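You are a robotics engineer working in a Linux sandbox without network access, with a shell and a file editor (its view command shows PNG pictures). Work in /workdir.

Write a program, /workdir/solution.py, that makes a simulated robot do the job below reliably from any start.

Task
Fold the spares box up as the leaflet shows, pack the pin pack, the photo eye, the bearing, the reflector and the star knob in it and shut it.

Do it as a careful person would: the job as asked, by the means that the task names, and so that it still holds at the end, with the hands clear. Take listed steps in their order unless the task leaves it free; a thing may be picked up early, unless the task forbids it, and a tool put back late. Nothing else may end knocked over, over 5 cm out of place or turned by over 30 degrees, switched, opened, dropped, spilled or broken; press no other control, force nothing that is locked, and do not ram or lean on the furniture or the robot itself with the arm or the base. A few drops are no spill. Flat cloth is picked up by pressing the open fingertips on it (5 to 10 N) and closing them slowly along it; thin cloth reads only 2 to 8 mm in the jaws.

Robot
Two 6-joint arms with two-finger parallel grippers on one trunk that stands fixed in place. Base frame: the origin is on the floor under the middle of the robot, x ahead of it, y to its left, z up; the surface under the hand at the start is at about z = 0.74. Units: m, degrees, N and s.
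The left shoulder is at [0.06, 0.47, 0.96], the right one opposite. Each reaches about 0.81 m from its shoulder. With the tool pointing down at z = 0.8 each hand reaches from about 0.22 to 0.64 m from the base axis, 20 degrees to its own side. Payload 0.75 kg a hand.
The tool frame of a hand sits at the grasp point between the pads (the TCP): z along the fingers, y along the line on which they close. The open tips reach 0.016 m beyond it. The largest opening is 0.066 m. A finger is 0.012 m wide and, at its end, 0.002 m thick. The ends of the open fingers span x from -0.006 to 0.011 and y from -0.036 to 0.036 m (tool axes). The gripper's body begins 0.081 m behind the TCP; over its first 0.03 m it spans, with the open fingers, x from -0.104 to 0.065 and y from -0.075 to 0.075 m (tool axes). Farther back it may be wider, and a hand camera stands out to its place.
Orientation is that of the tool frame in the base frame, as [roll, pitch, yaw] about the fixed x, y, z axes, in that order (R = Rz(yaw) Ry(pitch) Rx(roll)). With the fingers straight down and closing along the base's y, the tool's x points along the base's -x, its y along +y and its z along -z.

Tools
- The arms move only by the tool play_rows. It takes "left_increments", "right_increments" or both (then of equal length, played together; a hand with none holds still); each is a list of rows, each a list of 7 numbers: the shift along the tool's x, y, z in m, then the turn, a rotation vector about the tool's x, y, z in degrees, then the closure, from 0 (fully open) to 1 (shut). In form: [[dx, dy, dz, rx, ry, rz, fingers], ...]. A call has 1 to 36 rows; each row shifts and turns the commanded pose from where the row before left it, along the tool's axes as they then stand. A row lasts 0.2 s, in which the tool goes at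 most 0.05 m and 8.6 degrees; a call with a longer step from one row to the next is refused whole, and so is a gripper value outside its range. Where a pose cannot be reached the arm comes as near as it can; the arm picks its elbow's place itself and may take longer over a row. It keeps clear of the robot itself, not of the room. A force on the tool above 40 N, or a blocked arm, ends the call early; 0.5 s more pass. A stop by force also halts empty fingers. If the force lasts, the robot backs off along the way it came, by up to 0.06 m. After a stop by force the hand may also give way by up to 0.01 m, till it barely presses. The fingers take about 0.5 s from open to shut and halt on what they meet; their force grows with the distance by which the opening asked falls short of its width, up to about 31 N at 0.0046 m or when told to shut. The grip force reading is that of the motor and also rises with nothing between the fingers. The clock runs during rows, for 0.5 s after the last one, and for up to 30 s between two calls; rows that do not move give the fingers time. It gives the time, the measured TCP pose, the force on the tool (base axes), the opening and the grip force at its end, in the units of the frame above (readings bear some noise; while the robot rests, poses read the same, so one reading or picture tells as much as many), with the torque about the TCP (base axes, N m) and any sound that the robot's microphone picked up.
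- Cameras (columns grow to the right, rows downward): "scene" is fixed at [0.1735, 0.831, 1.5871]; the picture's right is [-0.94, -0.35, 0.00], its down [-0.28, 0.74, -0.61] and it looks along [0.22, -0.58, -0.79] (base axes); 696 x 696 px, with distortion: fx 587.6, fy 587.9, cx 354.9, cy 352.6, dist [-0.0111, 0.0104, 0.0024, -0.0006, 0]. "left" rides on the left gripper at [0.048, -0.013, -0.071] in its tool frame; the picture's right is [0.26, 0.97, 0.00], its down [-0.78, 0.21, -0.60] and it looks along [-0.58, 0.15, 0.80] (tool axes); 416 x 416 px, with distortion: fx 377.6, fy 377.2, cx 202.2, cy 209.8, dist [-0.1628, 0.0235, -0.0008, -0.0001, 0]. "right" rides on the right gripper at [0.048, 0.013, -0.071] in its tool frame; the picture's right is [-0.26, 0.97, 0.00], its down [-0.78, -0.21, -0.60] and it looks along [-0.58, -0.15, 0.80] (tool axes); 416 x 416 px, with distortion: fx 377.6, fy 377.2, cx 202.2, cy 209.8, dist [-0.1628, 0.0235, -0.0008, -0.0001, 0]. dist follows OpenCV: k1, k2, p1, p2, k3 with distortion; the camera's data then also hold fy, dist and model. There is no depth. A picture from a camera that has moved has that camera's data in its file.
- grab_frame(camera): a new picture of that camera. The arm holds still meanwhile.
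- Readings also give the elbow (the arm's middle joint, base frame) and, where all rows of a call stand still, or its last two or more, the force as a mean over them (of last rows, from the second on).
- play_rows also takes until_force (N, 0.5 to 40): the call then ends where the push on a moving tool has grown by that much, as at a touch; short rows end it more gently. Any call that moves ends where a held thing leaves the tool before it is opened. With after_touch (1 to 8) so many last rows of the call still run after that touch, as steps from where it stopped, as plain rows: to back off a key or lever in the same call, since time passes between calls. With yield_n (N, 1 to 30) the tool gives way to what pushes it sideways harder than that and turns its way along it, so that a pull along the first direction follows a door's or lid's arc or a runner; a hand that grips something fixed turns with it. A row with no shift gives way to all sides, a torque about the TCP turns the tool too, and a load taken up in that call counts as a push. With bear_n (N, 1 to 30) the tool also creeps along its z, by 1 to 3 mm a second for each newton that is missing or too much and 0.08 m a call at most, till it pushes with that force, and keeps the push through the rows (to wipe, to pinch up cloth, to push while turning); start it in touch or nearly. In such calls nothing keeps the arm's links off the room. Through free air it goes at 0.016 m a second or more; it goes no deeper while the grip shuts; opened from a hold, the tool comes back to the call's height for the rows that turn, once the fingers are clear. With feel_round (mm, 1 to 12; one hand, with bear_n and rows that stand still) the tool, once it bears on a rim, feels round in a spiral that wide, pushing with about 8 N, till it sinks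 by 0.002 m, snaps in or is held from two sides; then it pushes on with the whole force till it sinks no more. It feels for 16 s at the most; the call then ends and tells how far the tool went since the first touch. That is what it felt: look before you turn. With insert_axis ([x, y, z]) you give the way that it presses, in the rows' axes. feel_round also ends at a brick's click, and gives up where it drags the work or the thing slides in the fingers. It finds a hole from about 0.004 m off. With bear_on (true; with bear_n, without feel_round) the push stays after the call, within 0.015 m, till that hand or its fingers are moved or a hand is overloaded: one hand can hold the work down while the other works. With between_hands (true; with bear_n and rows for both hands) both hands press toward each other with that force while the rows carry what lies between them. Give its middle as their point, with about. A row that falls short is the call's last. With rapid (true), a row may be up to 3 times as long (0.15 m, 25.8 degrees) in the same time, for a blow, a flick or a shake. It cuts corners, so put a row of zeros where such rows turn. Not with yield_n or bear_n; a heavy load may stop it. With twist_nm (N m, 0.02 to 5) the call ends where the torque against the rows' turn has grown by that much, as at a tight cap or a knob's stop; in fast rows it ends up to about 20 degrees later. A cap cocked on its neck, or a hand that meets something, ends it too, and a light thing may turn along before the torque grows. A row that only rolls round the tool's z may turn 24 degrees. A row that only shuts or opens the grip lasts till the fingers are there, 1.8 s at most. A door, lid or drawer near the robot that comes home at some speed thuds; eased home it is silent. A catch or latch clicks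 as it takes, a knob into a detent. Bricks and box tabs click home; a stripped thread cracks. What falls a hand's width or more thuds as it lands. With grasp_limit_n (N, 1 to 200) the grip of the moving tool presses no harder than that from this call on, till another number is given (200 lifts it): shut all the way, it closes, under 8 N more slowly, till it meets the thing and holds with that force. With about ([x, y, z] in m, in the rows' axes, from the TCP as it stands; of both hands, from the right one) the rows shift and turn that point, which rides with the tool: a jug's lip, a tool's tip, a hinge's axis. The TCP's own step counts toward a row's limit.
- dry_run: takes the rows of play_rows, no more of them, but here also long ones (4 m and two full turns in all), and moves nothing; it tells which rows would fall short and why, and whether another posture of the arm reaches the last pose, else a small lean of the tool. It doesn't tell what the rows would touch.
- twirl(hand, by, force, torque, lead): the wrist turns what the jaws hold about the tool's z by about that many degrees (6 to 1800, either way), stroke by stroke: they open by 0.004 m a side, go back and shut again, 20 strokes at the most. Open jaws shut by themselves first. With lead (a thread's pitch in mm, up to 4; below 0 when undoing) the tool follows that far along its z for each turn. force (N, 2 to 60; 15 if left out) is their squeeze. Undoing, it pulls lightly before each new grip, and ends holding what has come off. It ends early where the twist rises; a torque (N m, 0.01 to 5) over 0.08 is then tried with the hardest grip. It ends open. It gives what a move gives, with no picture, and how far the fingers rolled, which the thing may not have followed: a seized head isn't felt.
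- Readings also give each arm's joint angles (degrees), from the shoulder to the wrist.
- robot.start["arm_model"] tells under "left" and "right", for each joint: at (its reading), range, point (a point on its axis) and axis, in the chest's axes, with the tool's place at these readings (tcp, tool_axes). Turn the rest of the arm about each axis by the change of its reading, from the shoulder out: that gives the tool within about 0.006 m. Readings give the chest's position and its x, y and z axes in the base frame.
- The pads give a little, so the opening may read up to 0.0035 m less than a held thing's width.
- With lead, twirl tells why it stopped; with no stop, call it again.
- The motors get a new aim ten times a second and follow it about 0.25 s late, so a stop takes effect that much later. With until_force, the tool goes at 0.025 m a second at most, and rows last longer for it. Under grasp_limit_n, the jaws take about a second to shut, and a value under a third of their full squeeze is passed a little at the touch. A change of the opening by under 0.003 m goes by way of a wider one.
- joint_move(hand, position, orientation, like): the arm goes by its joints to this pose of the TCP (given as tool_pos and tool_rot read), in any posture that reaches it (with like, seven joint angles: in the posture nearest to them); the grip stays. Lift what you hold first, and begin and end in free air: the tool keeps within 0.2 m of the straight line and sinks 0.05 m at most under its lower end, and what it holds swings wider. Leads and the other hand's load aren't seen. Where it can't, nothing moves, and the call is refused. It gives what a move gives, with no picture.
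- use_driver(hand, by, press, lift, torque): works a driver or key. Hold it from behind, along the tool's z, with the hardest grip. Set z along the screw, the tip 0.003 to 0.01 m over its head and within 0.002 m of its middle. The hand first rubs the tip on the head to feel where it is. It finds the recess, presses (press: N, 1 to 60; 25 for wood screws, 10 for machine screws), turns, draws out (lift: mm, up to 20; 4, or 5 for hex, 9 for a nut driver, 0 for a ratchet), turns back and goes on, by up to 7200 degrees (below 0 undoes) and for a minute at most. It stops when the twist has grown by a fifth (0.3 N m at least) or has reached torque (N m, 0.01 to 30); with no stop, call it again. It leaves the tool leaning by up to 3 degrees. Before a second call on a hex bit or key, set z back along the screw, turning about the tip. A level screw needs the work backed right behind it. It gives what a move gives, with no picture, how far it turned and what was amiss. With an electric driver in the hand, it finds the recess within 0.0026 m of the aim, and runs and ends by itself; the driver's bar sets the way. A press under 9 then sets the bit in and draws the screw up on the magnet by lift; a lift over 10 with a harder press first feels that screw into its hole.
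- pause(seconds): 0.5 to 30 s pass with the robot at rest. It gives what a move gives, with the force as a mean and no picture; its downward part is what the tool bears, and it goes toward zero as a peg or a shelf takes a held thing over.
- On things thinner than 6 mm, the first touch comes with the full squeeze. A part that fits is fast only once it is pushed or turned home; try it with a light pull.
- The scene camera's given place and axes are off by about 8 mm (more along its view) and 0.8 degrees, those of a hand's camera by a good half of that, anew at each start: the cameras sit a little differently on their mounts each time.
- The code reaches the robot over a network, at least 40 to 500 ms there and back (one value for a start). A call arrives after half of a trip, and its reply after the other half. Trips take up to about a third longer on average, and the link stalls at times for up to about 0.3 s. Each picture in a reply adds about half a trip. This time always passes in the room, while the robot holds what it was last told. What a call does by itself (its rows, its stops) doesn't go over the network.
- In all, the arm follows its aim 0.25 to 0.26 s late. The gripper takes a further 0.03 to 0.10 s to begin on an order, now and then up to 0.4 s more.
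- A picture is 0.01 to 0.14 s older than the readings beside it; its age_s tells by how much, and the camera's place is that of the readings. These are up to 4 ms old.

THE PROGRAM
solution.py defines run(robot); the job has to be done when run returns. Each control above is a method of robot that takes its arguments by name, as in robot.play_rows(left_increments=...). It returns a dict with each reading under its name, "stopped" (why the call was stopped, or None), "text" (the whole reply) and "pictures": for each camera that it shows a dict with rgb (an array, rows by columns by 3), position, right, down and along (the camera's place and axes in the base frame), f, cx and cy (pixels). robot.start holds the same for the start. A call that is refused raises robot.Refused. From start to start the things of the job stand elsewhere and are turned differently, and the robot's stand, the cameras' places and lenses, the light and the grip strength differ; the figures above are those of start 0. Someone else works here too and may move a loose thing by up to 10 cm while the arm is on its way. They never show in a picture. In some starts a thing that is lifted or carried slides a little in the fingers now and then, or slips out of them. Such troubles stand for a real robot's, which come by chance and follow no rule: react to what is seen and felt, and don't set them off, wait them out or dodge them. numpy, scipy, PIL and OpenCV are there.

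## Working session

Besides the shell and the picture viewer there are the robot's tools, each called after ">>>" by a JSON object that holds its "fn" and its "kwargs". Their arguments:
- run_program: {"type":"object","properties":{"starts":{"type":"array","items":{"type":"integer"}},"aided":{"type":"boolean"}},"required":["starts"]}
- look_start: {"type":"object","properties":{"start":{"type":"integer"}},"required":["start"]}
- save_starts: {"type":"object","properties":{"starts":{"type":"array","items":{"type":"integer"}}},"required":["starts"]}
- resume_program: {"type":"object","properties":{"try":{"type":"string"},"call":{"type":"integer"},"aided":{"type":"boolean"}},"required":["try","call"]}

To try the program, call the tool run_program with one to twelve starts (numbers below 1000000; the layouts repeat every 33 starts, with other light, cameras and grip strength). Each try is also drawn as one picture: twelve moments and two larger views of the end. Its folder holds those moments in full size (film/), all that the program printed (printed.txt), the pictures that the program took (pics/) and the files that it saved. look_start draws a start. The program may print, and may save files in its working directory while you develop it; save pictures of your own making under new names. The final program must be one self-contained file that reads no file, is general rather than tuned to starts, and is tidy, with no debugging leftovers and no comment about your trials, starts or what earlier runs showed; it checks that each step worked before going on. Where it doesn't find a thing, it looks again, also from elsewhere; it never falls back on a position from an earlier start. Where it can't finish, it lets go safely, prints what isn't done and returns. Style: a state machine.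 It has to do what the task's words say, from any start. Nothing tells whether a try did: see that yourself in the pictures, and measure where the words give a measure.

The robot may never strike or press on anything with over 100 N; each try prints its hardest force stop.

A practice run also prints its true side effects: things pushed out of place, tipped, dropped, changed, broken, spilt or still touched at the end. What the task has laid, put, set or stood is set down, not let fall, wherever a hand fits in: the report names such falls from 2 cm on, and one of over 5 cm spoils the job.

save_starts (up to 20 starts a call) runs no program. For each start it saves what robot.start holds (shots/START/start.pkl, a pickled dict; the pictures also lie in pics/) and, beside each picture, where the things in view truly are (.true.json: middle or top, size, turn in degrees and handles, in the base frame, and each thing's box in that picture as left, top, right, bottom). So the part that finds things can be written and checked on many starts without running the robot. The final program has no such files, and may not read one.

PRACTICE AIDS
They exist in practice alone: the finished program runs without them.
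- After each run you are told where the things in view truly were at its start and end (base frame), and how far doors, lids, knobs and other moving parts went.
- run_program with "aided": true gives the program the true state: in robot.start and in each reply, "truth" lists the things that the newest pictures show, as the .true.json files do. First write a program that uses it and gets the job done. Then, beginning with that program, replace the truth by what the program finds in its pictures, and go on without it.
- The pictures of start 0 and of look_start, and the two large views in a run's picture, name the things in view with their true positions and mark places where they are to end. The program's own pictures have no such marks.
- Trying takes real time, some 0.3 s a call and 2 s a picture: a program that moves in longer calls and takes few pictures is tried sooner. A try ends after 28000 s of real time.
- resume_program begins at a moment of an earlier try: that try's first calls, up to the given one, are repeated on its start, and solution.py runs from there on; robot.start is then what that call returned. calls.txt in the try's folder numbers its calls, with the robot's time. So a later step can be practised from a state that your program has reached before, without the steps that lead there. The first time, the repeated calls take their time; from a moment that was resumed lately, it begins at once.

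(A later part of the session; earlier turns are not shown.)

```bash
cd /workdir; cat lib/i_bench.py lib/j_handle.py
```

```text
# ---------------------------------------------------------------- knowing where things are, and getting about among them

AMPLE = 12.0


class Bench(Rig):
    """The robot at its table: it keeps track of the box and the parts, and moves the hands clear of them."""

    def __init__(self, robot):
        super().__init__(robot)
        view = self.belief.adopt(View('scene', robot.start['pictures']['scene']))
        self.table, self.parts, self.box_found = Table(view), spare_parts(), False
        self.home = {hand: self.rest_pose(hand, view.p) for hand in HANDS}
        self.unsure, self.worked, self.stuck = {}, {}, 0
        self.belief.expect_box(vec(400, 250, 0), 0)

    @property
    def box(self):
        return self.belief.box

    # ---- getting about

    @staticmethod
    def rest_pose(hand, eye):
        """A pose beside the shoulder in which the arm hides least of the table from the scene camera."""
        spots = Raster((230, -350), (650, 650), 50).points.reshape(-1, 3)
        sight = spots[:, None] + (eye - spots)[:, None] * np.arange(100, 620, 25)[:, None] / eye[2]

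        def cost(pose):
            joints, _, p, _ = chain(hand, inverse(hand, *pose))
            near = [distance_to_line(sight, a, b) < radius for a, b, radius in
                    ((joints[1], joints[2], 50), (joints[2], joints[3], 45), (joints[3], p, 95))]
            return np.any(near, 0).any(1).sum() + np.linalg.norm(p - vec(400, 100, 0)) / 100
        ways = [-MIRROR[hand] * a for a in range(-90, 136, 15)]
        return min(((SHOULDER[hand] + 260 * heading(a) + 5 * Z, tool(a)) for a in ways), key=cost)

    def obstacles(self, hand=None, box=None, without=None):
        """Points on all that a hand must keep clear of; with a hand named, on the other arm too.

        The box counts as it stands, unless another one is given in its stead or False leaves it out.
        """
        clouds = [self.table.leaflet] + ([self.arm[OTHER[hand]].cloud()] if hand else [vec(2000, 0, 0)[None]])
        clouds += [part.points() for part in self.parts if part.p is not None and part is not without]
        if box is not False and self.box_found:
            cloud = box_cloud(box or self.box)
            clouds.append(cloud[cloud[:, 2] > 8])
        return np.concatenate(clouds)

    def ease(self, hand, poses, cloud, gap=WIDEST, load=None):
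        """The least margin, in degrees of joint travel or millimetres of clearance, of some poses; at most AMPLE."""
        least = min([AMPLE] + [room(hand, *pose[:2]) for pose in poses])
        if least < 0:
            return least - AMPLE
        blocks = hand_blocks(gap) if load is None else np.r_[hand_blocks(gap), [load.block]]
        return min([least] + [min(stoop(hand, *pose[:2]), clearance(hand, *pose[:2], blocks, cloud)) for pose in poses])

    def travel(self, hand, p, R, gap=None, height=80.0):
        """Through free air: up, across by the joints and down again, as low as the things in the way allow."""
        arm, cloud, routes = self.arm[hand], self.obstacles(hand), []
        for rise, draw in product((0, 30, 70, 130), (0, 120)):
            ends = [raised(hand, at, axes, height + rise) for at, axes in ((arm.p, arm.R), (p, R))]
            if min(room(hand, *end) for end in ends) < 0:
                continue
            first, last = (inverse(hand, *end) for end in ends)
            route = []
            for t in np.linspace(0, 1, int(np.abs(last - first).max() / 7) + 2):
                at, axes = forward(hand, first + (last - first) * t)
                at = at + draw * sin(180 * t) * unit((SHOULDER[hand] - at) * (1, 1, 0))
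                route.append(raised(hand, at, axes, min(ends[0][0][2], ends[1][0][2])))
            spare = [clearance(hand, *pose, hand_blocks(max(arm.gap, gap or 0)) if arm.load is None else
                               np.r_[hand_blocks(arm.opening), [arm.load.block]], cloud)
                     if room(hand, *pose) > 0 else -100 for pose in route]
            routes.append((min(spare), route))
            if min(spare) > 8:
                break
        if not routes:
            raise Trouble(f'the {hand} hand has no way to {p.round()}')
        route = max(routes, key=lambda r: r[0])[1]
        self.move(**{hand: [to(*route[0]), to(gap=gap, push=0)] + [to(*pose) for pose in route[1:]] + [to(p, R)]},
                  stride=40, turn=8, free=True)

    def rest(self, *hands):
        for hand in hands:
            if np.linalg.norm(self.arm[hand].p - self.home[hand][0]) > 30:
                self.travel(hand, *self.home[hand], WIDEST, 120)

    def withdraw(self, hand):
        """Stops pushing, loosens the grip and draws the fingers back and up."""
        arm = self.arm[hand]
        if arm.p[2] > 190:
            return
        gap = min(WIDEST, arm.opening + 12) if arm.opening > 1 else 0
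        self.move(**{hand: [to(push=0), to(gap=gap), to(), to()]})
        p = arm.p - 35 * arm.R[:, 2]
        self.move(**{hand: [to(p), to(*raised(hand, p, arm.R, p[2] + 45))]}, stride=15, free=True)

    # ---- looking

    def doubt(self, names, *outcomes):
        """Notes that one crease or a tuple of them is being worked: the next look tries these outcomes, the likeliest first."""
        self.unsure[names] = [dict(zip(np.atleast_1d(names).tolist(), np.atleast_1d(angles))) for angles in outcomes]
        for name, angle in self.unsure[names][0].items():
            self.belief.expect_fold(name, angle, 7)
            angles = [outcome[name] for outcome in self.unsure[names]]
            self.worked[name] = np.arange(min(angles) - 15, max(angles) + 21, 5)

    def best_fit(self, prior, views, widest=40):
        """Fits the box; tries the other outcomes for the creases in doubt, and other angles for a lately worked one that is amiss."""
        def retry(folds):
            trial = prior.copy()
            for crease, angle in {**{crease: best.box.fold[crease] for crease in unsure}, **folds}.items():
                trial.expect_fold(crease, angle, 7)
            return trial.fit(views, widest)
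        best, unsure = prior.copy().fit(views, widest), {name for outcomes in self.unsure.values() for name in outcomes[0]}
        for outcomes in self.unsure.values():
            for outcome in outcomes[1:]:
                if (trial := retry(outcome)).merit > best.merit + 3:
                    best = trial
        for name in sorted(self.worked, key=CREASES.index):
            panel, doubted = NAMES.index(name), name in unsure
            if best.agreement() > 0.45 and (best.agreement(name) < 0.6 if doubted else best.missed[panel] > max(8, best.matched[panel])):
                trial = retry({name: best.scan(views, name, self.worked[name])})
                if trial.merit > best.merit + 8 and (doubted or trial.matched[panel] > max(8, 1.5 * trial.missed[panel])):
                    best = trial
                    unsure.add(name)
        return best

    def believe(self, belief, views):
        self.belief, self.unsure = belief, {}
        for view in views:
            belief.place(view)
        for part in self.parts:
            if part.packed:
                part.p, part.yaw = self.box.at(*part.packed[0]), self.box.yaw + part.packed[1]

    def look(self, *cameras, shift=2.5, enough=0.5):
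        """Fits the box to new pictures, and gives the first of them."""
        views = [self.picture(camera) for camera in cameras]
        self.belief.expect_box(shift=shift, turn=shift / 2.5)
        self.belief.loosen_folds(1.0)
        best = self.best_fit(self.belief, views)
        if best.agreement() < enough and 'scene' not in cameras:
            views.append(self.picture('scene'))
            best = self.best_fit(self.belief, views)
        if best.agreement() < enough:
            raise Trouble('the box is not as it was')
        self.believe(best, views)
        return views[0]

    def find_box(self, view):
        """Looks for the box in a scene picture, where it was and then all over."""
        trials = []
        for box in [self.box] * self.box_found + search_box(view, self.box, range(-180, 180, 4))[:3]:
            trial = self.belief.copy()
            trial.expect_box(box.p, box.yaw, 60, 5)
            trial.loosen_folds(2.0)
            trials.append(self.best_fit(trial, [view], 14))
            if trials[-1].agreement() > 0.65:
                break
        best = max(trials, key=lambda belief: belief.merit, default=None)
        if best is None or best.agreement() < 0.45:
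            raise Trouble('the box is not to be seen')
        self.believe(best, [view])
        self.box_found = True

    def sight_box(self, hand):
        """Fits the box to a hand's picture, however far off that hand's readings may be; tells whether that worked."""
        view, trial = self.picture(hand), self.belief.copy()
        for box in search_box(view, trial.box, trial.box.yaw + np.arange(-9, 10, 3))[:1]:
            trial.take_in(view, box)
        if trial.fit([view], 20).agreement() < 0.65 or trial.matched.sum() < 60:
            return False
        self.believe(trial, [view])
        self.arm[hand].settle()
        return True

    def viewpoints(self, hand, target, distances):
        """Free poses from which the hand camera sees a spot: distance, pose and wrist angles."""
        cloud, azimuth, found = self.obstacles(hand), bearing(target - SHOULDER[hand]), []
        for distance, swing, elevation, spin in product(distances, (0, -30, 30, -60, 60), (60, 45, 33), (0, -40, 40, -80, 80)):
            p, R = self.aimed(hand, target, distance, azimuth + swing, elevation, spin)
            if 240 < p[0] < 540 and p[2] > 85 and -R[2, 2] > cos(40) and self.ease(hand, [(p, R)], cloud) > 10:
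                wrist = inverse(hand, p, R)[3:]
                if abs(wrist[2]) < 100:
                    found.append((distance, (p, R), wrist))
        return found

    # ---- finding the parts

    def note(self, part, p, yaw):
        """Notes where a part lies, and whether that is in the box."""
        local = self.box.local(p) * (1, 1, 0) + CARD * Z
        part.packed = (local, yaw - self.box.yaw) if self.box.fold['back'] > 25 and np.abs(local).max() < 78 else None
        part.p, part.yaw = self.box.at(*local) if part.packed else p * (1, 1, 0), yaw

    def spot(self, part, view, reach, leniency=0.0):
        """Looks for a part near where it was, beside the others; tells whether it is there. One that has fallen may look odd."""
        def vacant(points):
            return np.all([outside(hull_of(other.points()), points) > 4 for other in self.parts if other.p is not None and other is not part], 0)
        likeness, p, yaw = part.find(view, part.p, reach, vacant)
        if likeness < part.enough - max(leniency, 0.2 * part.fallen):
            return False
        self.note(part, p, yaw)
        return True

    def find_parts(self, view):
        """Looks all over the table in a picture for the parts that are neither packed nor out of its sight."""
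        def in_sight(points):
            uv = view.project(points)
            return view.inside(uv, 8) & (sample(covered, uv) < 0.5)

        def allowed(points):
            leaflet = np.interp(points[..., 1], *self.table.front.T[1::-1], left=1e3, right=1e3) if len(self.table.front) else 1e3
            return (self.table.margin(points) > 0) & (points[..., 0] < np.minimum(leaflet, 760)) & in_sight(points)
        covered = np.maximum(cv2.dilate(view.arms, disc(8)), silhouette(self.box, view))
        for part in self.parts:
            if part.packed or (part.p is not None and (not in_sight(part.points()).all() or self.spot(part, view, 20))):
                continue
            likeness, p, yaw = part.find(view, vec(450, 80, 0), 560, allowed)
            if likeness > part.enough + (0 if part.p is None else 0.1):
                self.note(part, p, yaw)

    def seek(self, part, hand):
        """Looks for a part from farther off, all round where it was. One set into the box that shows nowhere else is still there."""
        for _, pose, _ in sorted(self.viewpoints(hand, part.p, (260, 330)), key=lambda option: -option[1][0][2])[:4:3]:
            self.travel(hand, *pose, WIDEST)
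            if self.spot(part, self.picture(hand), 130):
                return
        if not part.packed:
            part.p = None
            raise Trouble(f'the {part.name} is not where it was')

    def hunt_parts(self):
        """Looks over the table with both hand cameras, and lastly on the box, till every part has been seen."""
        for hand, x, y in (('right', 420, -200), ('right', 420, 0), ('left', 480, 200), ('right', 580, -150), ('left', 420, 450)):
            if all(part.p is not None for part in self.parts):
                return
            self.rest(OTHER[hand])
            options = self.viewpoints(hand, vec(x, y, 0), (330, 400))
            if options:
                self.travel(hand, *max(options, key=lambda o: o[1][0][2])[1], WIDEST)
                self.find_parts(self.picture(hand))
        for part in self.parts:
            if part.p is None:
                part.p = self.box.p
                self.seek(part, 'left')


# ---------------------------------------------------------------- moving parts and the box about

def peering(p, R):
    """The pose from which the hand camera has a gripping place in full view."""
    return p - 62 * R[:, 2] + 33 * R[:, 0], R


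def grip_pose(part, place, yaw, pitch, roll=0):
    """The pose in which a part that lies at a place is held: pitched along the part, and rolled across it."""
    level = part.level + 5 * abs(sin(pitch)) + part.width / 2 * abs(sin(roll))
    return place + level * Z, rot(roll * heading(yaw)) @ tool(yaw, pitch, yaw)


def awkwardness(part, pitch):
    """How much margin it is worth to hold a part at the handiest pitch instead of this one."""
    return abs(pitch - 12) / (8 if part.period else 3)


Grip = namedtuple('Grip', 'merit hand yaw pitch roll')


class Handler(Bench):
    """Takes and sets down the parts, and carries the box."""

    # ---- parts

    @property
    def leeway(self):
        """How much tighter than usual a grip may be after repeated trouble."""
        return 3 * min(self.stuck, 3)

    def grips(self, part, box=None):
        """The ways to grip a part where it lies beside the box, the best first."""
        cloud, found = self.obstacles(box=box, without=part), []
        rolls = [roll for roll in (0, -12, 12, -20, 20) if part.level + part.width * abs(sin(roll)) < part.height - 3]
        for hand in HANDS:
            outwards = bearing(part.p - SHOULDER[hand])
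            yaws = part.yaw + vec(0, 180) if part.period else outwards + vec(0, -30, 30, -60, 60, -90, 90)
            for yaw, pitch, roll in product(yaws, (15, 5, 24, 33, 40, -15, -30), rolls if part.period else [0]):
                p, R = grip_pose(part, part.p, yaw, pitch, roll)
                margin = self.ease(hand, [(p, R), (p + 40 * Z, R), peering(p, R)], cloud, part.width + 24)
                if margin > 1 - self.leeway:
                    found.append(Grip(margin - awkwardness(part, pitch) - abs(roll) / 2 - abs(wrap(yaw - outwards)) / 60, hand, yaw, pitch, roll))
        return sorted(found, reverse=True)

    def take(self, part, grip):
        """Looks at a part from close by and lifts it. Tells whether it did; if the part lies otherwise, the grip needs planning anew."""
        hand, arm, expected, turned = grip.hand, self.arm[grip.hand], part.p, part.yaw
        self.rest(OTHER[hand])
        self.travel(hand, *peering(*grip_pose(part, part.p, *grip[2:])), WIDEST)
        if not self.spot(part, self.picture(hand), 45):
            self.seek(part, hand)
            if np.linalg.norm(part.p - expected) > 12:
                return False
            self.travel(hand, *peering(*grip_pose(part, part.p, *grip[2:])), WIDEST)
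            self.spot(part, self.picture(hand), 10, 0.2)
        turned = wrap(part.yaw - turned, 180) if part.period else 0
        p, R = grip_pose(part, part.p, grip.yaw + turned, grip.pitch, grip.roll)
        if (np.linalg.norm(part.p - expected) > 25 or abs(turned) > 20
                or min(room(hand, p + up * Z, R) for up in (0, 34)) < 0.5 or stoop(hand, p, R) < -1 - self.leeway):
            return False
        self.move(**{hand: [to(p + 34 * Z, R, min(WIDEST, part.width + (10 if part.packed else 24)))]}, stride=20, free=True)
        self.move(**{hand: [to(p + 6 * Z, R), to(p), to()]}, stride=9)
        if arm.pose[0][2] > p[2] + 6:
            raise Trouble(f'the fingers came down on the {part.name}')
        self.move(**{hand: [to(gap=0), to(), to(), to()]}, grip=20)
        if not (part.height if part.fallen or self.stuck > 1 else part.width) - 4 < arm.opening < part.width + 5:
            raise Trouble(f'the {part.name} is not rightly in the fingers')
        arm.load, self.origin = part, (part.p, p, R)
        part.p = part.packed = None
        self.move(**{hand: [to(p + 22 * Z)]}, stride=8, free=True)
        if not arm.laden:
            raise Trouble(f'the {part.name} has slipped')
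        return True

    def set_down(self, hand, place, p, R):
        """From just above a place: lowers the held part onto it, lets go and lifts the hand."""
        arm = self.arm[hand]
        part = arm.load
        if not arm.laden:
            raise Trouble(f'the {part.name} has slipped')
        self.move(**{hand: [to(p + 12 * Z, R)]}, stride=10, free=True)
        self.move(**{hand: [to(p - 1.5 * Z), to()]}, stride=3)
        if arm.pose[0][2] > p[2] + 15 and place is not self.origin[0]:
            raise Trouble(f'the {part.name} has come down on something')
        self.note(part, place, bearing(-R[:, 0]))
        arm.load, arm.gap = None, arm.opening
        self.move(**{hand: [to(gap=arm.opening + 9), to(), to(), to(p + 30 * Z)]}, stride=10)
        self.move(**{hand: [to(*raised(hand, p, R, 75))]}, free=True)

    def free_hand(self, hand):
        """Puts back what a hand holds and draws the hand back. Gives the part that has slipped from it, if one has."""
        arm = self.arm[hand]
        if arm.laden:
            place, p, R = self.origin
            self.travel(hand, p + 25 * Z, R)
            self.set_down(hand, place, p, R)
        part, arm.load = arm.load, None
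        if part:
            part.p, part.fallen = arm.pose[0] * (1, 1, 0), True
        self.withdraw(hand)
        return part

    def free_spots(self, part, hand, keep_out):
        """Places on the table for a part, lying along the line from the shoulder, the handiest first."""
        spots = Raster((self.table.near + 30, self.table.right + 30), (720, 620), 14).points.reshape(-1, 3)
        reach = np.linalg.norm((spots - SHOULDER[hand])[:, :2], axis=1)
        cost = np.maximum(reach - 480, 0) + 0.3 * np.linalg.norm(spots - part.p, axis=1)
        usable = (reach < 710) & (outside(keep_out, spots) > 36)
        others = self.obstacles(without=part)
        others = others[others[:, 2] < 60, :2]
        for spacing in (34, 24):
            for spot in spots[usable][cost[usable].argsort()]:
                yaw = bearing(spot - SHOULDER[hand])
                points = part.points(spot, yaw)
                if (self.table.margin(points).min() > 18 and outside(keep_out, points).min() > spacing - 6
                        and np.linalg.norm(others[:, None] - points[:, :2], axis=2).min() > spacing):
                    yield spot, yaw

    def shift(self, part, keep_out, later, giver, taker):
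        """The giver moves a part outside an outline, to where the taker can get it beside the later box; tells whether there was a way."""
        cloud, walls, wanted = self.obstacles(without=part), box_cloud(later), max(1, 6 - self.leeway)
        grips = sorted({grip.pitch: grip for grip in reversed(self.grips(part)) if grip.hand == giver}.values(), reverse=True)
        for spot, outwards in self.free_spots(part, taker, keep_out) if grips else ():
            again = ((grip_pose(part, spot, outwards, pitch), awkwardness(part, pitch)) for pitch in (15, 24, 33))
            if all(self.ease(taker, [pose, peering(*pose)], np.r_[cloud, walls], part.width + 24) < wanted + max(0, awkward - 2)
                   for pose, awkward in again):
                continue
            for change, grip, lying in product((0, -12, 12), grips, (outwards, outwards + 180)):
                p, R = grip_pose(part, spot, lying, grip.pitch + change)
                if grip.merit > grips[0].merit - 6 and self.ease(giver, [(p, R), (p + 40 * Z, R)], cloud, part.width + 12) > wanted:
                    if self.take(part, grip):
                        self.travel(giver, p + 25 * Z, R, height=part.level + 36)
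                        self.set_down(giver, spot, p, R)
                    return True
        return False

    def berth(self, part, lying, pitch):
        """A part's place in the box, and the pose that holds it there."""
        place = self.box.at(*part.berth, CARD)
        return place, *grip_pose(part, place, self.box.yaw + lying, pitch)

    def packing_plan(self, part):
        """The best grip with which a part can be put into its berth, with the hand's heading and pitch there."""
        cloud, plans, margins = self.obstacles(without=part), [], {}
        for hand, lying, pitch in product(HANDS, (90, -90), (15, 5, 21, -10)):
            _, p, R = self.berth(part, lying, pitch)
            margin = min(self.ease(hand, [(p, R)], cloud[cloud[:, 2] > 55], part.width + 5),
                         self.ease(hand, [(p + 65 * Z, R)], cloud, part.width, part))
            if margin > 0:
                margins[hand, lying, pitch] = margin - abs(wrap(lying - bearing(p - SHOULDER[hand]))) / 30
        for grip, ((hand, lying, pitch), margin) in product(self.grips(part), margins.items()):
            if hand == grip.hand and abs(pitch - grip.pitch) <= 12 and abs(grip.roll) <= 12:
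                plans.append((grip.merit + margin - abs(pitch - grip.pitch) / 4, grip, lying, pitch))
        return max(plans)[1:] if plans else None

    def stow(self, part, grip, lying, pitch):
        """Puts a part into its berth, and looks how it lies there."""
        hand = grip.hand
        if not self.take(part, grip):
            return
        _, p, R = self.berth(part, lying, pitch)
        self.travel(hand, p + 60 * Z, R, height=p[2] + 60)
        self.look(hand, 'scene', shift=4)
        place, p, R = self.berth(part, lying, pitch)
        self.move(**{hand: [to(p + 52 * Z, R)]}, free=True)
        self.set_down(hand, place, p, R)
        self.travel(hand, *peering(part.p + 45 * Z, R), WIDEST)
        if not self.spot(part, self.look(hand, shift=4), 35, 0.15):
            part.fallen = True
            self.seek(part, hand)

    # ---- the box

    def courses(self, goal, cloud):
        """Runs of boxes from where the box stands to a goal that keep it clear of things and of the robot, the plainest first."""
        def spare(b):
            x = (b.p + points @ b.R.T)[:, 0]
            return vec(outside(outline, b.local(low)).min(), x[points[:, 2] > 12].min() - PLATFORM_EDGE, (x.min() - 80) / 2)
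        box = self.box
        points, low = box.local(box_cloud(box)), cloud[cloud[:, 2] < 60]
        start, end = (np.r_[b.at(0, 60)[:2], b.yaw] for b in (box, goal))
        outline, found = hull_of(points), []
        wanted = np.minimum(15, spare(box) - 2)
        turns = [turn for turn in wrap(goal.yaw - box.yaw) + vec(0, -360, 360) if abs(turn) < 250]
        for via, turn in product([None, *product((370, 410, 330, 450), (200, 280, 360, 440, 120))], turns):
            end[2] = start[2] + turn
            keys = [start, end] if via is None else [start, np.r_[via, start[2]], np.r_[via, end[2]], end]
            stands = np.concatenate([np.linspace(a, b, int(max(np.linalg.norm((b - a)[:2]) / 30, abs(b - a)[2] / 8)) + 2)[1:]
                                     for a, b in zip(keys, keys[1:])])
            boxes = [Box(vec(x, y, 0) - rot(yaw * Z) @ vec(0, 60, 0), rot(yaw * Z), box.fold) for x, y, yaw in stands]
            found.append((min(0, *((spare(b) - wanted).min() for b in boxes)), boxes))
        return sorted(found, key=lambda f: -f[0])

    def carry(self, goal):
        """Pinches a side that stands up and carries the box by it."""
        cloud, plans = self.obstacles(box=False), []
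        holds = [(sign, mark, hand, yaw, pitch) for hand in HANDS for pitch in (0, -15, 15, -30) for yaw in (-90, 90)
                 for sign, mark in ((-1, '-'), (1, '+')) if self.box.fold['side' + mark] > 60]

        def pinch(box, sign, mark, hand, yaw, pitch):
            fold = box.fold['side' + mark]
            fold += np.clip(91 - fold, 0, 6)
            return (box.at(sign * (86.5 + 22 * cos(fold)), 45, CARD / 2 + 22 * sin(fold)),
                    box.R @ tool(yaw, sign * (fold - 90), 0) @ rot(pitch * Y))
        for (lack, boxes), hold in product(self.courses(goal, cloud), holds):
            plans.append((lack + self.ease(hold[2], [pinch(b, *hold) for b in [self.box] + boxes], cloud, 30), boxes, hold))
            if plans[-1][0] > 7:
                break
        margin, boxes, hold = max(plans, key=lambda plan: plan[0])
        if margin < -10:
            raise Trouble('there is no way to carry the box')
        hand = hold[2]
        self.rest(OTHER[hand])
        p, R = pinch(self.box, *hold)
        self.travel(hand, p - 55 * R[:, 2], R, WIDEST)
        self.look(hand, shift=4)
        p, R = pinch(self.box, *hold)
        self.move(**{hand: [to(p - 35 * R[:, 2], R, 30), to(p)]}, stride=10, free=True)
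        self.move(**{hand: [to(gap=0), to(), to()]}, grip=200)
        if not 0.7 < self.arm[hand].opening < 6:
            raise Trouble('the side of the box is not in the fingers')
        path = [pinch(b, *hold) for b in [self.box] + boxes]
        self.move(**{hand: [to(p + 4 * Z, R) for p, R in path] + [to(*path[-1])]}, stride=16, turn=4.5, holding=True)
        self.belief.expect_box(goal.p, goal.yaw)
        p, R = path[-1]
        self.move(**{hand: [to(gap=30), to(), to(), to(p - 55 * R[:, 2])]}, stride=15, free=True)
        self.look(hand, 'scene', shift=8)

    def back_off(self, part):
        """Carries the box a little way, to where it leaves the hands most room at a part."""
        cloud = self.obstacles(box=False)
        places = [Box(self.box.p + 70 * heading(a), self.box.R, self.box.fold) for a in range(0, 360, 45)]
        places = [box for box in places if self.table.margin(box.p) > 70 and self.courses(box, cloud)[0][0] > -3]
        if places:
            self.carry(max(places, key=lambda box: max((grip.merit for grip in self.grips(part, box)), default=-99)))

    def drag(self, p):
        """Slides the flat blank under a fingertip."""
        cloud, plans = self.obstacles(box=False), []
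        start = self.box.at(0, 55, CARD)
        end = start + p - self.box.p
        for hand, lean in product(HANDS, (0, 15, 30)):
            outwards = bearing(start - SHOULDER[hand])
            R = tool(outwards, lean, outwards)
            plans.append((self.ease(hand, [(start, R), (start + 50 * Z, R), (end, R)], cloud, 0) - lean / 10, hand, lean, R))
        _, hand, _, R = max(plans, key=lambda plan: plan[0])
        self.rest(OTHER[hand])
        self.travel(hand, start + 50 * Z, R, 0)
        self.move(**{hand: [to(start), to(push=-8 * Z), to(end), to(), to(push=0)]}, stride=8)
        self.belief.expect_box(self.box.p + (self.arm[hand].pose[0] - start))
        self.move(**{hand: [to(end + 70 * Z)]}, free=True)
        self.look(hand, 'scene', shift=12)

    def hold(self, hand, y, lean, force):
        """Presses the base down with the shut fingers of one hand, which leans away to its own side."""
        if self.arm[hand].push.any():
            return
        R = tool(0, lean, 90 * MIRROR[hand])
        self.rest(OTHER[hand])
        self.travel(hand, self.box.at(0, y, 75), self.box.R @ R, WIDEST)
        self.look(hand, 'scene', shift=4)
        self.move(**{hand: [to(gap=0), to(), to(self.box.at(0, y, CARD + 5), self.box.R @ R)]}, stride=14, free=True, grip=200)
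        self.move(**{hand: [to(self.box.at(0, y, CARD)), to(push=-force * Z)]}, stride=4)

    def let_go(self, hand):
        arm = self.arm[hand]
        if arm.push.any():
            self.move(**{hand: [to(push=0), to(arm.p + 75 * Z)]}, stride=15, free=True)
```

```bash
cd /workdir; cat lib/d_est.py lib/c_see.py
```

```text
# ---------------------------------------------------------------- what is known of the arms, the cameras and the box

OFFSET = {'left': slice(0, 6), 'right': slice(18, 24)}
PLAY = {'left': slice(6, 12), 'right': slice(24, 30)}
MOUNT = {'left': slice(12, 18), 'right': slice(30, 36), 'scene': slice(36, 42)}
STAND, FOLDS = slice(42, 48), slice(48, 62)
OFFSET_SPREAD, PLAY_SPREAD = vec(0.8, 0.4, 0.5, 2.5, 1.5, 2), vec(0.08, 0.08, 0.1, 0.25, 0.25, 0.2)


def read_pose(readings, hand):
    R = Rotation.from_euler('xyz', readings[hand + '_tool_rot'], degrees=True).as_matrix()
    return from_metres(readings[hand + '_tool_pos']) + TIP_BEYOND_TCP * R[:, 2], R


class Belief:
    """A Kalman filter over the joints' offsets and play, the cameras' mounts, the box's place and its creases."""

    def __init__(self, start):
        arm = np.r_[OFFSET_SPREAD, PLAY_SPREAD, 2.7, 2.7, 2.7, 0.4, 0.4, 0.4]
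        self.x = np.zeros(FOLDS.stop)
        self.P = np.diag(np.r_[arm, arm, 7, 7, 9, 0.7, 0.7, 0.7, 10, 10, 0.1, 0.05, 0.05, 3, np.full(len(CREASES), 0.2)] ** 2)
        self.matched, self.missed, self.merit = np.zeros(len(NAMES)), np.zeros(len(NAMES)), 0
        self.seat, self.fingertips, self.locked = {}, {hand: [] for hand in HANDS}, {}
        for hand in HANDS:
            p, R = read_pose(start, hand)
            view = View(hand, start['pictures'][hand])
            self.seat[hand] = (view.p - p) @ R, R.T @ view.R
            along_view, shift = 7 * view.R[:, 2] @ R, slice(MOUNT[hand].start, MOUNT[hand].start + 3)
            self.P[shift, shift] += np.outer(along_view, along_view)
            self.fit_fingertips(self.adopt(view))

    def copy(self):
        twin = copy.copy(self)
        twin.x, twin.P = self.x.copy(), self.P.copy()
        return twin

    @property
    def box(self):
        stand = self.x[STAND]
        return Box(stand[:3], rot(stand[3:] * (1, 1, 0)) @ rot(stand[5] * Z), dict(zip(CREASES, self.x[FOLDS])))

    def offsets(self, hand):
        return self.x[OFFSET[hand]] + self.x[PLAY[hand]]

    def reset(self, where, mean, spread):
        self.x[where] = mean
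        self.P[where, :] = self.P[:, where] = 0
        index = np.arange(len(self.x))[where]
        self.P[index, index] = np.square(spread)

    def expect_box(self, p=None, yaw=None, shift=5.0, turn=2.0, tilt=0.3):
        """The box may have moved: take it to stand about here, on the table."""
        p = self.box.p if p is None else p
        yaw = self.x[STAND][5] if yaw is None else yaw
        self.reset(STAND, [p[0], p[1], 0, 0, 0, yaw], [shift, shift, 0.1 + tilt, tilt, tilt, turn])

    def expect_fold(self, name, angle=None, spread=5.0):
        index = FOLDS.start + CREASES.index(name)
        self.reset(index, self.x[index] if angle is None else angle, spread)

    def loosen_folds(self, spread):
        """Creases that have been bent creep a little, unless the box's tabs lock them."""
        index = FOLDS.start + np.flatnonzero(np.abs(self.x[FOLDS]) > 3)
        self.P[index, index] += spread ** 2
        for name, angle in self.locked.items():
            self.expect_fold(name, angle, 1)

    def agreement(self, crease=None):
        """The share of the expected borders that the last fit found, of the whole box or beyond a crease."""
        panels = slice(None) if crease is None else CARRIES[:, CREASES.index(crease)]
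        return self.matched[panels].sum() / (self.matched[panels].sum() + self.missed[panels].sum() + 5)

    def adopt(self, view):
        """Notes the joint readings behind a new picture."""
        view.given = view.p, view.R
        if view.camera in HANDS:
            at, axes = self.seat[view.camera]
            R = view.R @ axes.T
            view.joints = inverse(view.camera, view.p - R @ at, R)
            self.reset(PLAY[view.camera], 0, PLAY_SPREAD)
        self.place(view)
        return view

    def place(self, view):
        """Puts a view's camera where it is believed to have been."""
        mount = self.x[MOUNT[view.camera]]
        if view.camera == 'scene':
            view.p, view.R = view.given[0] + mount[:3], rot(mount[3:]) @ view.given[1]
        else:
            at, axes = self.seat[view.camera]
            view.chain = chain(view.camera, view.joints + self.offsets(view.camera))
            p, R = view.chain[2:]
            view.p, view.R = p + R @ (at + mount[:3]), R @ rot(mount[3:]) @ axes

    def camera_columns(self, view, points, slopes, on_hand=False):
        """How the state moves fixed points (or points that ride on the hand) across a picture."""
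        J = np.zeros((len(points), len(self.x)))
        mount = -rigid_columns(slopes, points, view.p)
        if view.camera in HANDS:
            pivots, axes, _, R = view.chain
            mount = np.c_[mount[:, :3] @ R, mount[:, 3:] @ R]
            if not on_hand:
                turns = np.radians(np.cross(points[:, None] - pivots, slopes[:, None]))
                J[:, OFFSET[view.camera]] = J[:, PLAY[view.camera]] = -(turns * axes).sum(2)
        J[:, MOUNT[view.camera]] = mount
        return J

    def rim_columns(self, view, points, across, panel):
        box = self.box
        slopes = pixel_slopes(view, points, across)
        J = self.camera_columns(view, points, slopes)
        J[:, STAND] = rigid_columns(slopes, points, box.p)
        frames = box.frames()
        for k, name in enumerate(CREASES):
            (R, t), (_, at, out, _) = frames[name], PANELS[name]
            turn = np.radians(np.cross(points - t - R @ vec(*at, 0), slopes)) @ R @ vec(out[1], -out[0], 0)
            J[:, FOLDS.start + k] = turn * CARRIES[panel, k]
        return J

    def observe(self, J, miss, spread):
        gain = self.P @ J.T @ np.linalg.inv(J @ self.P @ J.T + np.eye(len(J)) * spread ** 2)
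        self.x += gain @ miss
        self.P -= gain @ J @ self.P

    def fit_fingertips(self, view):
        """Finds the camera's shift on its mount from the corners of the wide open fingertips.

        Dark things behind them can mislead, so a sighting only counts where an earlier one saw the corners too.
        """
        p, R = view.chain[2:]
        m = -MIRROR[view.camera]
        corners = np.array([p + R @ vec(7.5, side * m * (WIDEST / 2 + 1), 0) for side in (-1, 1)])
        window = np.stack(np.meshgrid(*[np.arange(-55, 55, 0.5)] * 2), -1)
        misses = []
        for uv, way in zip(view.project(corners), (unit((0.8 * m, -0.6)), unit((-0.15 * m, -1)))):
            light = sample(view.soft.sum(2), window + uv)
            _, labels, stats, _ = cv2.connectedComponentsWithStats((light < np.percentile(light, [3, 60]).mean()).astype(np.uint8))
            if len(stats) < 2:
                return
            finger = window[labels == 1 + stats[1:, cv2.CC_STAT_AREA].argmax()]
            misses.append(finger[finger @ way > (finger @ way).max() - 0.4].mean(0))
        miss, seen, earlier = np.ravel(misses), view.project(corners) + misses, self.fingertips[view.camera]
        confirmed = np.abs(miss).max() < 53 and any(np.abs(seen - other).max() < 1.5 for other in earlier)
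        earlier.append(seen)
        points, across = np.repeat(corners, 2, 0), np.tile(np.eye(2), (2, 1))
        J = self.camera_columns(view, points, pixel_slopes(view, points, across), on_hand=True)
        if confirmed and miss @ np.linalg.solve(J @ self.P @ J.T + np.eye(4) * 6, miss) < 22:
            self.observe(J, miss, 2.0)
            self.place(view)

    def take_in(self, view, seen):
        """Takes in a rough sighting: the box as it seems to stand in this view."""
        spots = [(x, y) for x in (-70, 70) for y in (-70, 70)]
        aim = self.box.local(view.at_height(view.centre, 0))
        points, apparent = (np.repeat([box.at(aim[0] + x, aim[1] + y) for x, y in spots], 2, 0) for box in (self.box, seen))
        across = np.tile(np.eye(2), (len(spots), 1))
        miss = ((view.project(apparent) - view.project(points)) * across).sum(1)
        self.observe(self.rim_columns(view, points, across, np.zeros(len(points), int)), miss, 14.0)
        self.place(view)

    def fit(self, views, widest=40):
        """Fits the box's borders to the views, and counts by panel the border points that match and that do not."""
        prior, weight = self.x.copy(), np.linalg.inv(self.P)
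        self.matched, self.missed, self.merit = np.zeros(len(NAMES)), np.zeros(len(NAMES)), -np.inf
        for limit in [r for r in (40, 30, 20, 14, 9, 6, 4) if r <= widest] + [3, 3]:
            borders = [border for view in views if (border := self.borders(view, limit))]
            if not borders:
                self.x = prior
                return self
            J, miss, reach, found, hidden, panel = map(np.concatenate, zip(*borders))
            scale, step = np.maximum(reach / 5, 0.7), np.zeros(len(prior))
            for soften in (3, 2, 1, 1):
                w = found / (1 + ((miss - J @ step) / (soften * scale)) ** 2) / (3 * scale) ** 2
                H = J.T @ (J * w[:, None]) + weight
                step = np.linalg.solve(H, J.T @ (w * miss) - weight @ (self.x - prior))
            self.x += step
        self.P = np.linalg.inv(H)
        good = found & (np.abs(miss - J @ step) < 1.5)
        self.matched, self.missed = (np.bincount(panel[which], minlength=len(NAMES)) for which in (good, ~good & ~hidden))
        self.merit = self.matched.sum() - self.missed.sum() - sum(stray_card(self.box, view) for view in views) / 30
        return self

    def scan(self, views, name, angles):
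        """The one of some angles of a crease at which most borders fall near real ones, with all else as it is."""
        def merit(angle):
            total = 0
            for view in views:
                rim = visible_rim(box.but({name: angle}), view)
                if len(rim.uv):
                    reach = np.maximum(2.5 * view.focal[0] / np.linalg.norm(rim.points - view.p, axis=1), 2)
                    _, found, hidden = find_borders(view, rim, reach)
                    total += found.sum() - (~found & ~hidden).sum() / 2
            return total
        box = self.box
        for view in views:
            self.place(view)
        return max(angles, key=merit)

    def borders(self, view, limit):
        self.place(view)
        rim = visible_rim(self.box, view)
        if len(rim.uv) == 0:
            return None
        J = self.rim_columns(view, rim.points, rim.across, rim.panel)
        reach = np.clip(2.5 * np.sqrt(((J @ self.P) * J).sum(1)), 3, limit)
        offset, found, hidden = find_borders(view, rim, reach)
        return J, offset * found, reach, found, hidden, rim.panel


# ---------------------------------------------------------------- pictures

def sample(image, uv):
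    uv = np.asarray(uv, np.float32)
    flat = uv.reshape(len(uv), -1, 2)
    return cv2.remap(image, flat[..., 0], flat[..., 1], cv2.INTER_LINEAR, borderMode=cv2.BORDER_REPLICATE).reshape(
        uv.shape[:-1] + image.shape[2:])


def disc(radius):
    return cv2.getStructuringElement(cv2.MORPH_ELLIPSE, (2 * radius + 1,) * 2)


class View:
    """A picture freed of distortion, with its camera's place p and axes R (columns: right, down, along)."""

    def __init__(self, camera, picture):
        self.camera = camera
        self.focal = vec(picture['f'], picture.get('fy', picture['f']))
        self.centre = vec(picture['cx'], picture['cy'])
        K = np.array([[self.focal[0], 0, self.centre[0]], [0, self.focal[1], self.centre[1]], [0, 0, 1]])
        self.rgb = cv2.undistort(np.ascontiguousarray(picture['rgb']), K, np.array(picture.get('dist', [0] * 5), float))
        self.size = len(self.rgb)
        u, _, vt = np.linalg.svd(np.array([picture['right'], picture['down'], picture['along']]).T)
        self.p, self.R = from_metres(picture['position']), u @ vt
        self.soft = cv2.GaussianBlur(self.rgb.astype(np.float32), (0, 0), 0.7)
        red, blue = self.soft[..., 0], self.soft[..., 2]
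        self.tan = (red - blue) / (red + blue + 120)
        self.shade = -0.15 * np.log(red + 10)
        dark = ((self.soft.max(2) < 75) & (self.tan < 0.08)).astype(np.uint8)
        thick = 2 if camera == 'scene' else 5
        self.hidden = cv2.dilate(cv2.morphologyEx(dark, cv2.MORPH_OPEN, disc(thick)), disc(thick)).astype(np.float32)
        self.arms = np.zeros_like(self.hidden)

    def project(self, points):
        local = (np.asarray(points) - self.p) @ self.R
        return local[..., :2] / np.maximum(local[..., 2:], 1) * self.focal + self.centre

    def rays(self, uv):
        plane = (np.asarray(uv, float) - self.centre) / self.focal
        return np.concatenate([plane, np.ones_like(plane[..., :1])], -1) @ self.R.T

    def at_height(self, uv, z):
        rays = self.rays(uv)
        return self.p + rays * ((z - self.p[2]) / rays[..., 2:])

    def inside(self, uv, margin=0):
        return np.all((uv > margin) & (uv < self.size - 1 - margin), -1)


# ---------------------------------------------------------------- fitting the box to pictures

TABS = [[(s * 32, -178.5), (s * 61.5, -178.5), (s * 64, -175), (s * 30, -175)][::s] for s in (1, -1)]
SLOTS = [[(s * 29, -75.3), (s * 29, -71.3), (s * 64.7, -71.3), (s * 64.7, -75.3)][::s] for s in (1, -1)]
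SHEETS = [(name, PANELS[name][3]) for name in NAMES] + [('inner', tab) for tab in TABS]


def sides_of(outline):
    """Starting corners, directions, lengths and outward normals of an anticlockwise outline."""
    corners = np.array(outline, float)
    along = np.roll(corners, -1, 0) - corners
    length = np.linalg.norm(along, axis=1)
    along /= length[:, None]
    return corners, along, length, along[:, ::-1] * (1, -1)


def within(outline, xy, margin=0.0):
    corners, _, _, out = sides_of(outline)
    return np.all(xy @ out.T - (corners * out).sum(1) < margin, -1)


def rim_points(spacing=3.0):
    """Points along all panel borders in the flat blank: panel, place, outward normal and whether it is a cut edge."""
    rows = []
    for name, outline in SHEETS + [('base', slot) for slot in SLOTS]:
        for corner, along, length, out in zip(*sides_of(outline)):
            count = int((length - 2) / spacing + 1)
            for t in (np.arange(count) + 0.5) / count * (length - 2) + 1:
                rows.append((NAMES.index(name), *(corner + t * along), *out))
    rows = np.array(rows)
    beyond = rows[:, 1:3] + 0.5 * rows[:, 3:5]
    joined = np.any([within(outline, beyond) for _, outline in SHEETS], 0)
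    cut = ~joined | np.any([within(slot[::-1], beyond) for slot in SLOTS], 0)
    return rows[:, 0].astype(int), np.c_[rows[:, 1:3], 0 * cut], np.c_[rows[:, 3:5], 0 * cut], cut


RIM_PANEL, RIM_POINT, RIM_OUT, RIM_CUT = rim_points()
CARRIES = np.array([[crease in carried_by(name) for crease in CREASES] for name in NAMES])


def card_depth(frames, view, uv):
    """How far along each pixel's ray the first card face lies, and that face's panel (-1 for none)."""
    rays = view.rays(uv)
    depth, panel = np.full(len(uv), np.inf), np.full(len(uv), -1)
    for name, outline in SHEETS:
        R, t = frames[name]
        eye, way = (view.p - t) @ R, rays @ R
        reach = (np.sign(eye[2]) * CARD / 2 - eye[2]) / (way[:, 2] + 1e-9)
        xy = eye[:2] + way[:, :2] * reach[:, None]
        hit = (reach > 0) & (reach < depth) & within(outline, xy, 0.01)
        if name == 'base':
            hit &= ~np.any([within(slot[::-1], xy) for slot in SLOTS], 0)
        depth[hit], panel[hit] = reach[hit], NAMES.index(name)
    return depth, panel


def silhouette(box, view):
    """The pixels that the box covers."""
    uv = np.stack(np.meshgrid(*[np.arange(0, view.size, 4)] * 2), -1)
    covered = card_depth(box.frames(), view, uv.reshape(-1, 2) + 1.5)[1].reshape(uv.shape[:2]) >= 0
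    return cv2.resize(covered.astype(np.float32), view.hidden.shape, interpolation=cv2.INTER_NEAREST)


def stray_card(box, view):
    """The area of card that shows near the box but outside it."""
    uv = np.stack(np.meshgrid(*[np.arange(0, view.size, 4)] * 2), -1) + 1.5
    ground = view.at_height(uv, 20)
    stray = (sample(view.tan, uv) > 0.1) & (sample(view.hidden, uv) < 0.5) & (np.linalg.norm(ground - box.at(0, 60), axis=2) < 300)
    stray[stray.copy()] = card_depth(box.frames(), view, uv[stray])[1] < 0
    patches = cv2.morphologyEx(stray.astype(np.uint8), cv2.MORPH_OPEN, np.ones([2 if view.camera == 'scene' else 4] * 2, np.uint8))
    return (patches * (4 * np.linalg.norm(ground - view.p, axis=2) / view.focal[0]) ** 2).sum()


Rim = namedtuple('Rim', 'points uv across panel shaded')


def visible_rim(box, view):
    """The border points that this view should show: place, pixel, outward pixel normal and panel.

    Most are where tan card ends. At the shaded ones a steep, dark panel ends before level, bright card.
    """
    frames = box.frames()
    turns, shifts = (np.array([frames[name][k] for name in NAMES]) for k in (0, 1))
    R, t = turns[RIM_PANEL], shifts[RIM_PANEL]
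    middle, out, normal = t + np.einsum('nij,nj->ni', R, RIM_POINT), np.einsum('nij,nj->ni', R, RIM_OUT), R[:, :, 2]
    face = normal * np.sign(((view.p - middle) * normal).sum(1))[:, None]
    points = middle + face * CARD / 2
    uv = view.project(points)
    depth = (points - view.p) @ view.R[:, 2]
    along = view.project(points + np.cross(normal, out)) - uv
    across = along[:, ::-1] * (1, -1) / (np.linalg.norm(along, axis=1)[:, None] + 1e-9)
    spread = ((view.project(points + out) - uv) * across).sum(1)
    across *= np.sign(spread)[:, None]
    edge_width = ((view.project(points - face * CARD) - uv) * across).sum(1)
    keep = view.inside(uv, 3) & (depth > 30) & (np.abs(spread) > 0.08)
    points, uv, across, panel, depth, face, edge_width, cut = (
        values[keep] for values in (points, uv, across, RIM_PANEL, depth, face, edge_width, RIM_CUT))
    seen = (card_depth(frames, view, uv - 0.5 * across)[1] == panel) & (card_depth(frames, view, uv - 2.5 * across)[1] >= 0)
    behind, backdrop = card_depth(frames, view, uv + (1.5 + np.maximum(edge_width, 0))[:, None] * across)
    clear = np.isinf(behind) & np.isinf(card_depth(frames, view, uv + 0.5 * across)[0])
    shaded = (backdrop >= 0) & (behind > depth + 6) & (face[:, 2] < 0.4) & (np.abs(turns[backdrop, 2, 2]) > 0.8)
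    points[shaded & (edge_width > 0)] -= CARD * face[shaded & (edge_width > 0)]
    keep = seen & (clear | shaded | (cut & (edge_width > 1.5) & (behind > depth + 1.5)))
    return Rim(points[keep], view.project(points[keep]), across[keep], panel[keep], shaded[keep])


def find_borders(view, rim, reach):
    """For each expected border the offset at which the card really ends; also whether it was found or is hidden."""
    uv, reach = rim.uv, np.broadcast_to(reach, len(rim.uv))[:, None]
    steps = np.arange(-np.ceil(reach.max()) - 1.5, reach.max() + 1.6, 0.5)
    line = uv[:, None] + steps[:, None] * rim.across[:, None]
    level = np.where(rim.shaded[:, None], sample(view.shade, line), sample(view.tan, line))
    drop = level[:, :-4] - level[:, 4:]
    steps, line = steps[2:-2], line[:, 2:-2]
    peak = (drop[:, 1:-1] >= drop[:, :-2]) & (drop[:, 1:-1] > drop[:, 2:]) & (drop[:, 1:-1] > 0.035)
    peak &= (sample(view.hidden, line[:, 1:-1]) < 0.5) & view.inside(line[:, 1:-1], 2) & (np.abs(steps[1:-1]) <= reach)
    score = peak * np.minimum(drop[:, 1:-1], 0.1) * np.exp(-(steps[1:-1] / reach) ** 2 * 2)
    best = score.argmax(1) + 1
    a, b, c = (drop[np.arange(len(uv)), best + k] for k in (-1, 0, 1))
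    offset = steps[best] + 0.25 * (a - c) / np.minimum(a - 2 * b + c, -1e-6)
    return offset, score.max(1) > 0, sample(view.hidden, uv) > 0.5


def pixel_slopes(view, points, across):
    """Pixels along each normal for one millimetre of each point's shift."""
    local = (points - view.p) @ view.R
    weighted = across * view.focal
    return np.c_[weighted, -(weighted * local[:, :2]).sum(1) / local[:, 2]] / local[:, 2:] @ view.R.T


def rigid_columns(slopes, points, pivot):
    return np.c_[slopes, np.radians(np.cross(points - pivot, slopes))]


def box_cloud(box):
    """Points along all the borders of the box's panels and across the lid."""
    frames = box.frames()
    R, t = (np.array([frames[name][k] for name in NAMES])[RIM_PANEL[::4]] for k in (0, 1))
    lid = np.array(list(product(range(-60, 61, 20), range(140, 261, 20), [0]))) @ frames['lid'][0].T + frames['lid'][1]
    return np.r_[t + np.einsum('nij,nj->ni', R, RIM_POINT[::4]), lid]


def hull_of(points):
    return cv2.convexHull(points[:, :2].astype(np.float32))[:, 0].astype(float)


def outside(hull, points):
    """How far points lie outside an anticlockwise convex outline, seen from above."""
    corners, _, _, out = sides_of(hull)
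    return (points[..., :2] @ out.T - (corners * out).sum(1)).max(-1)
```

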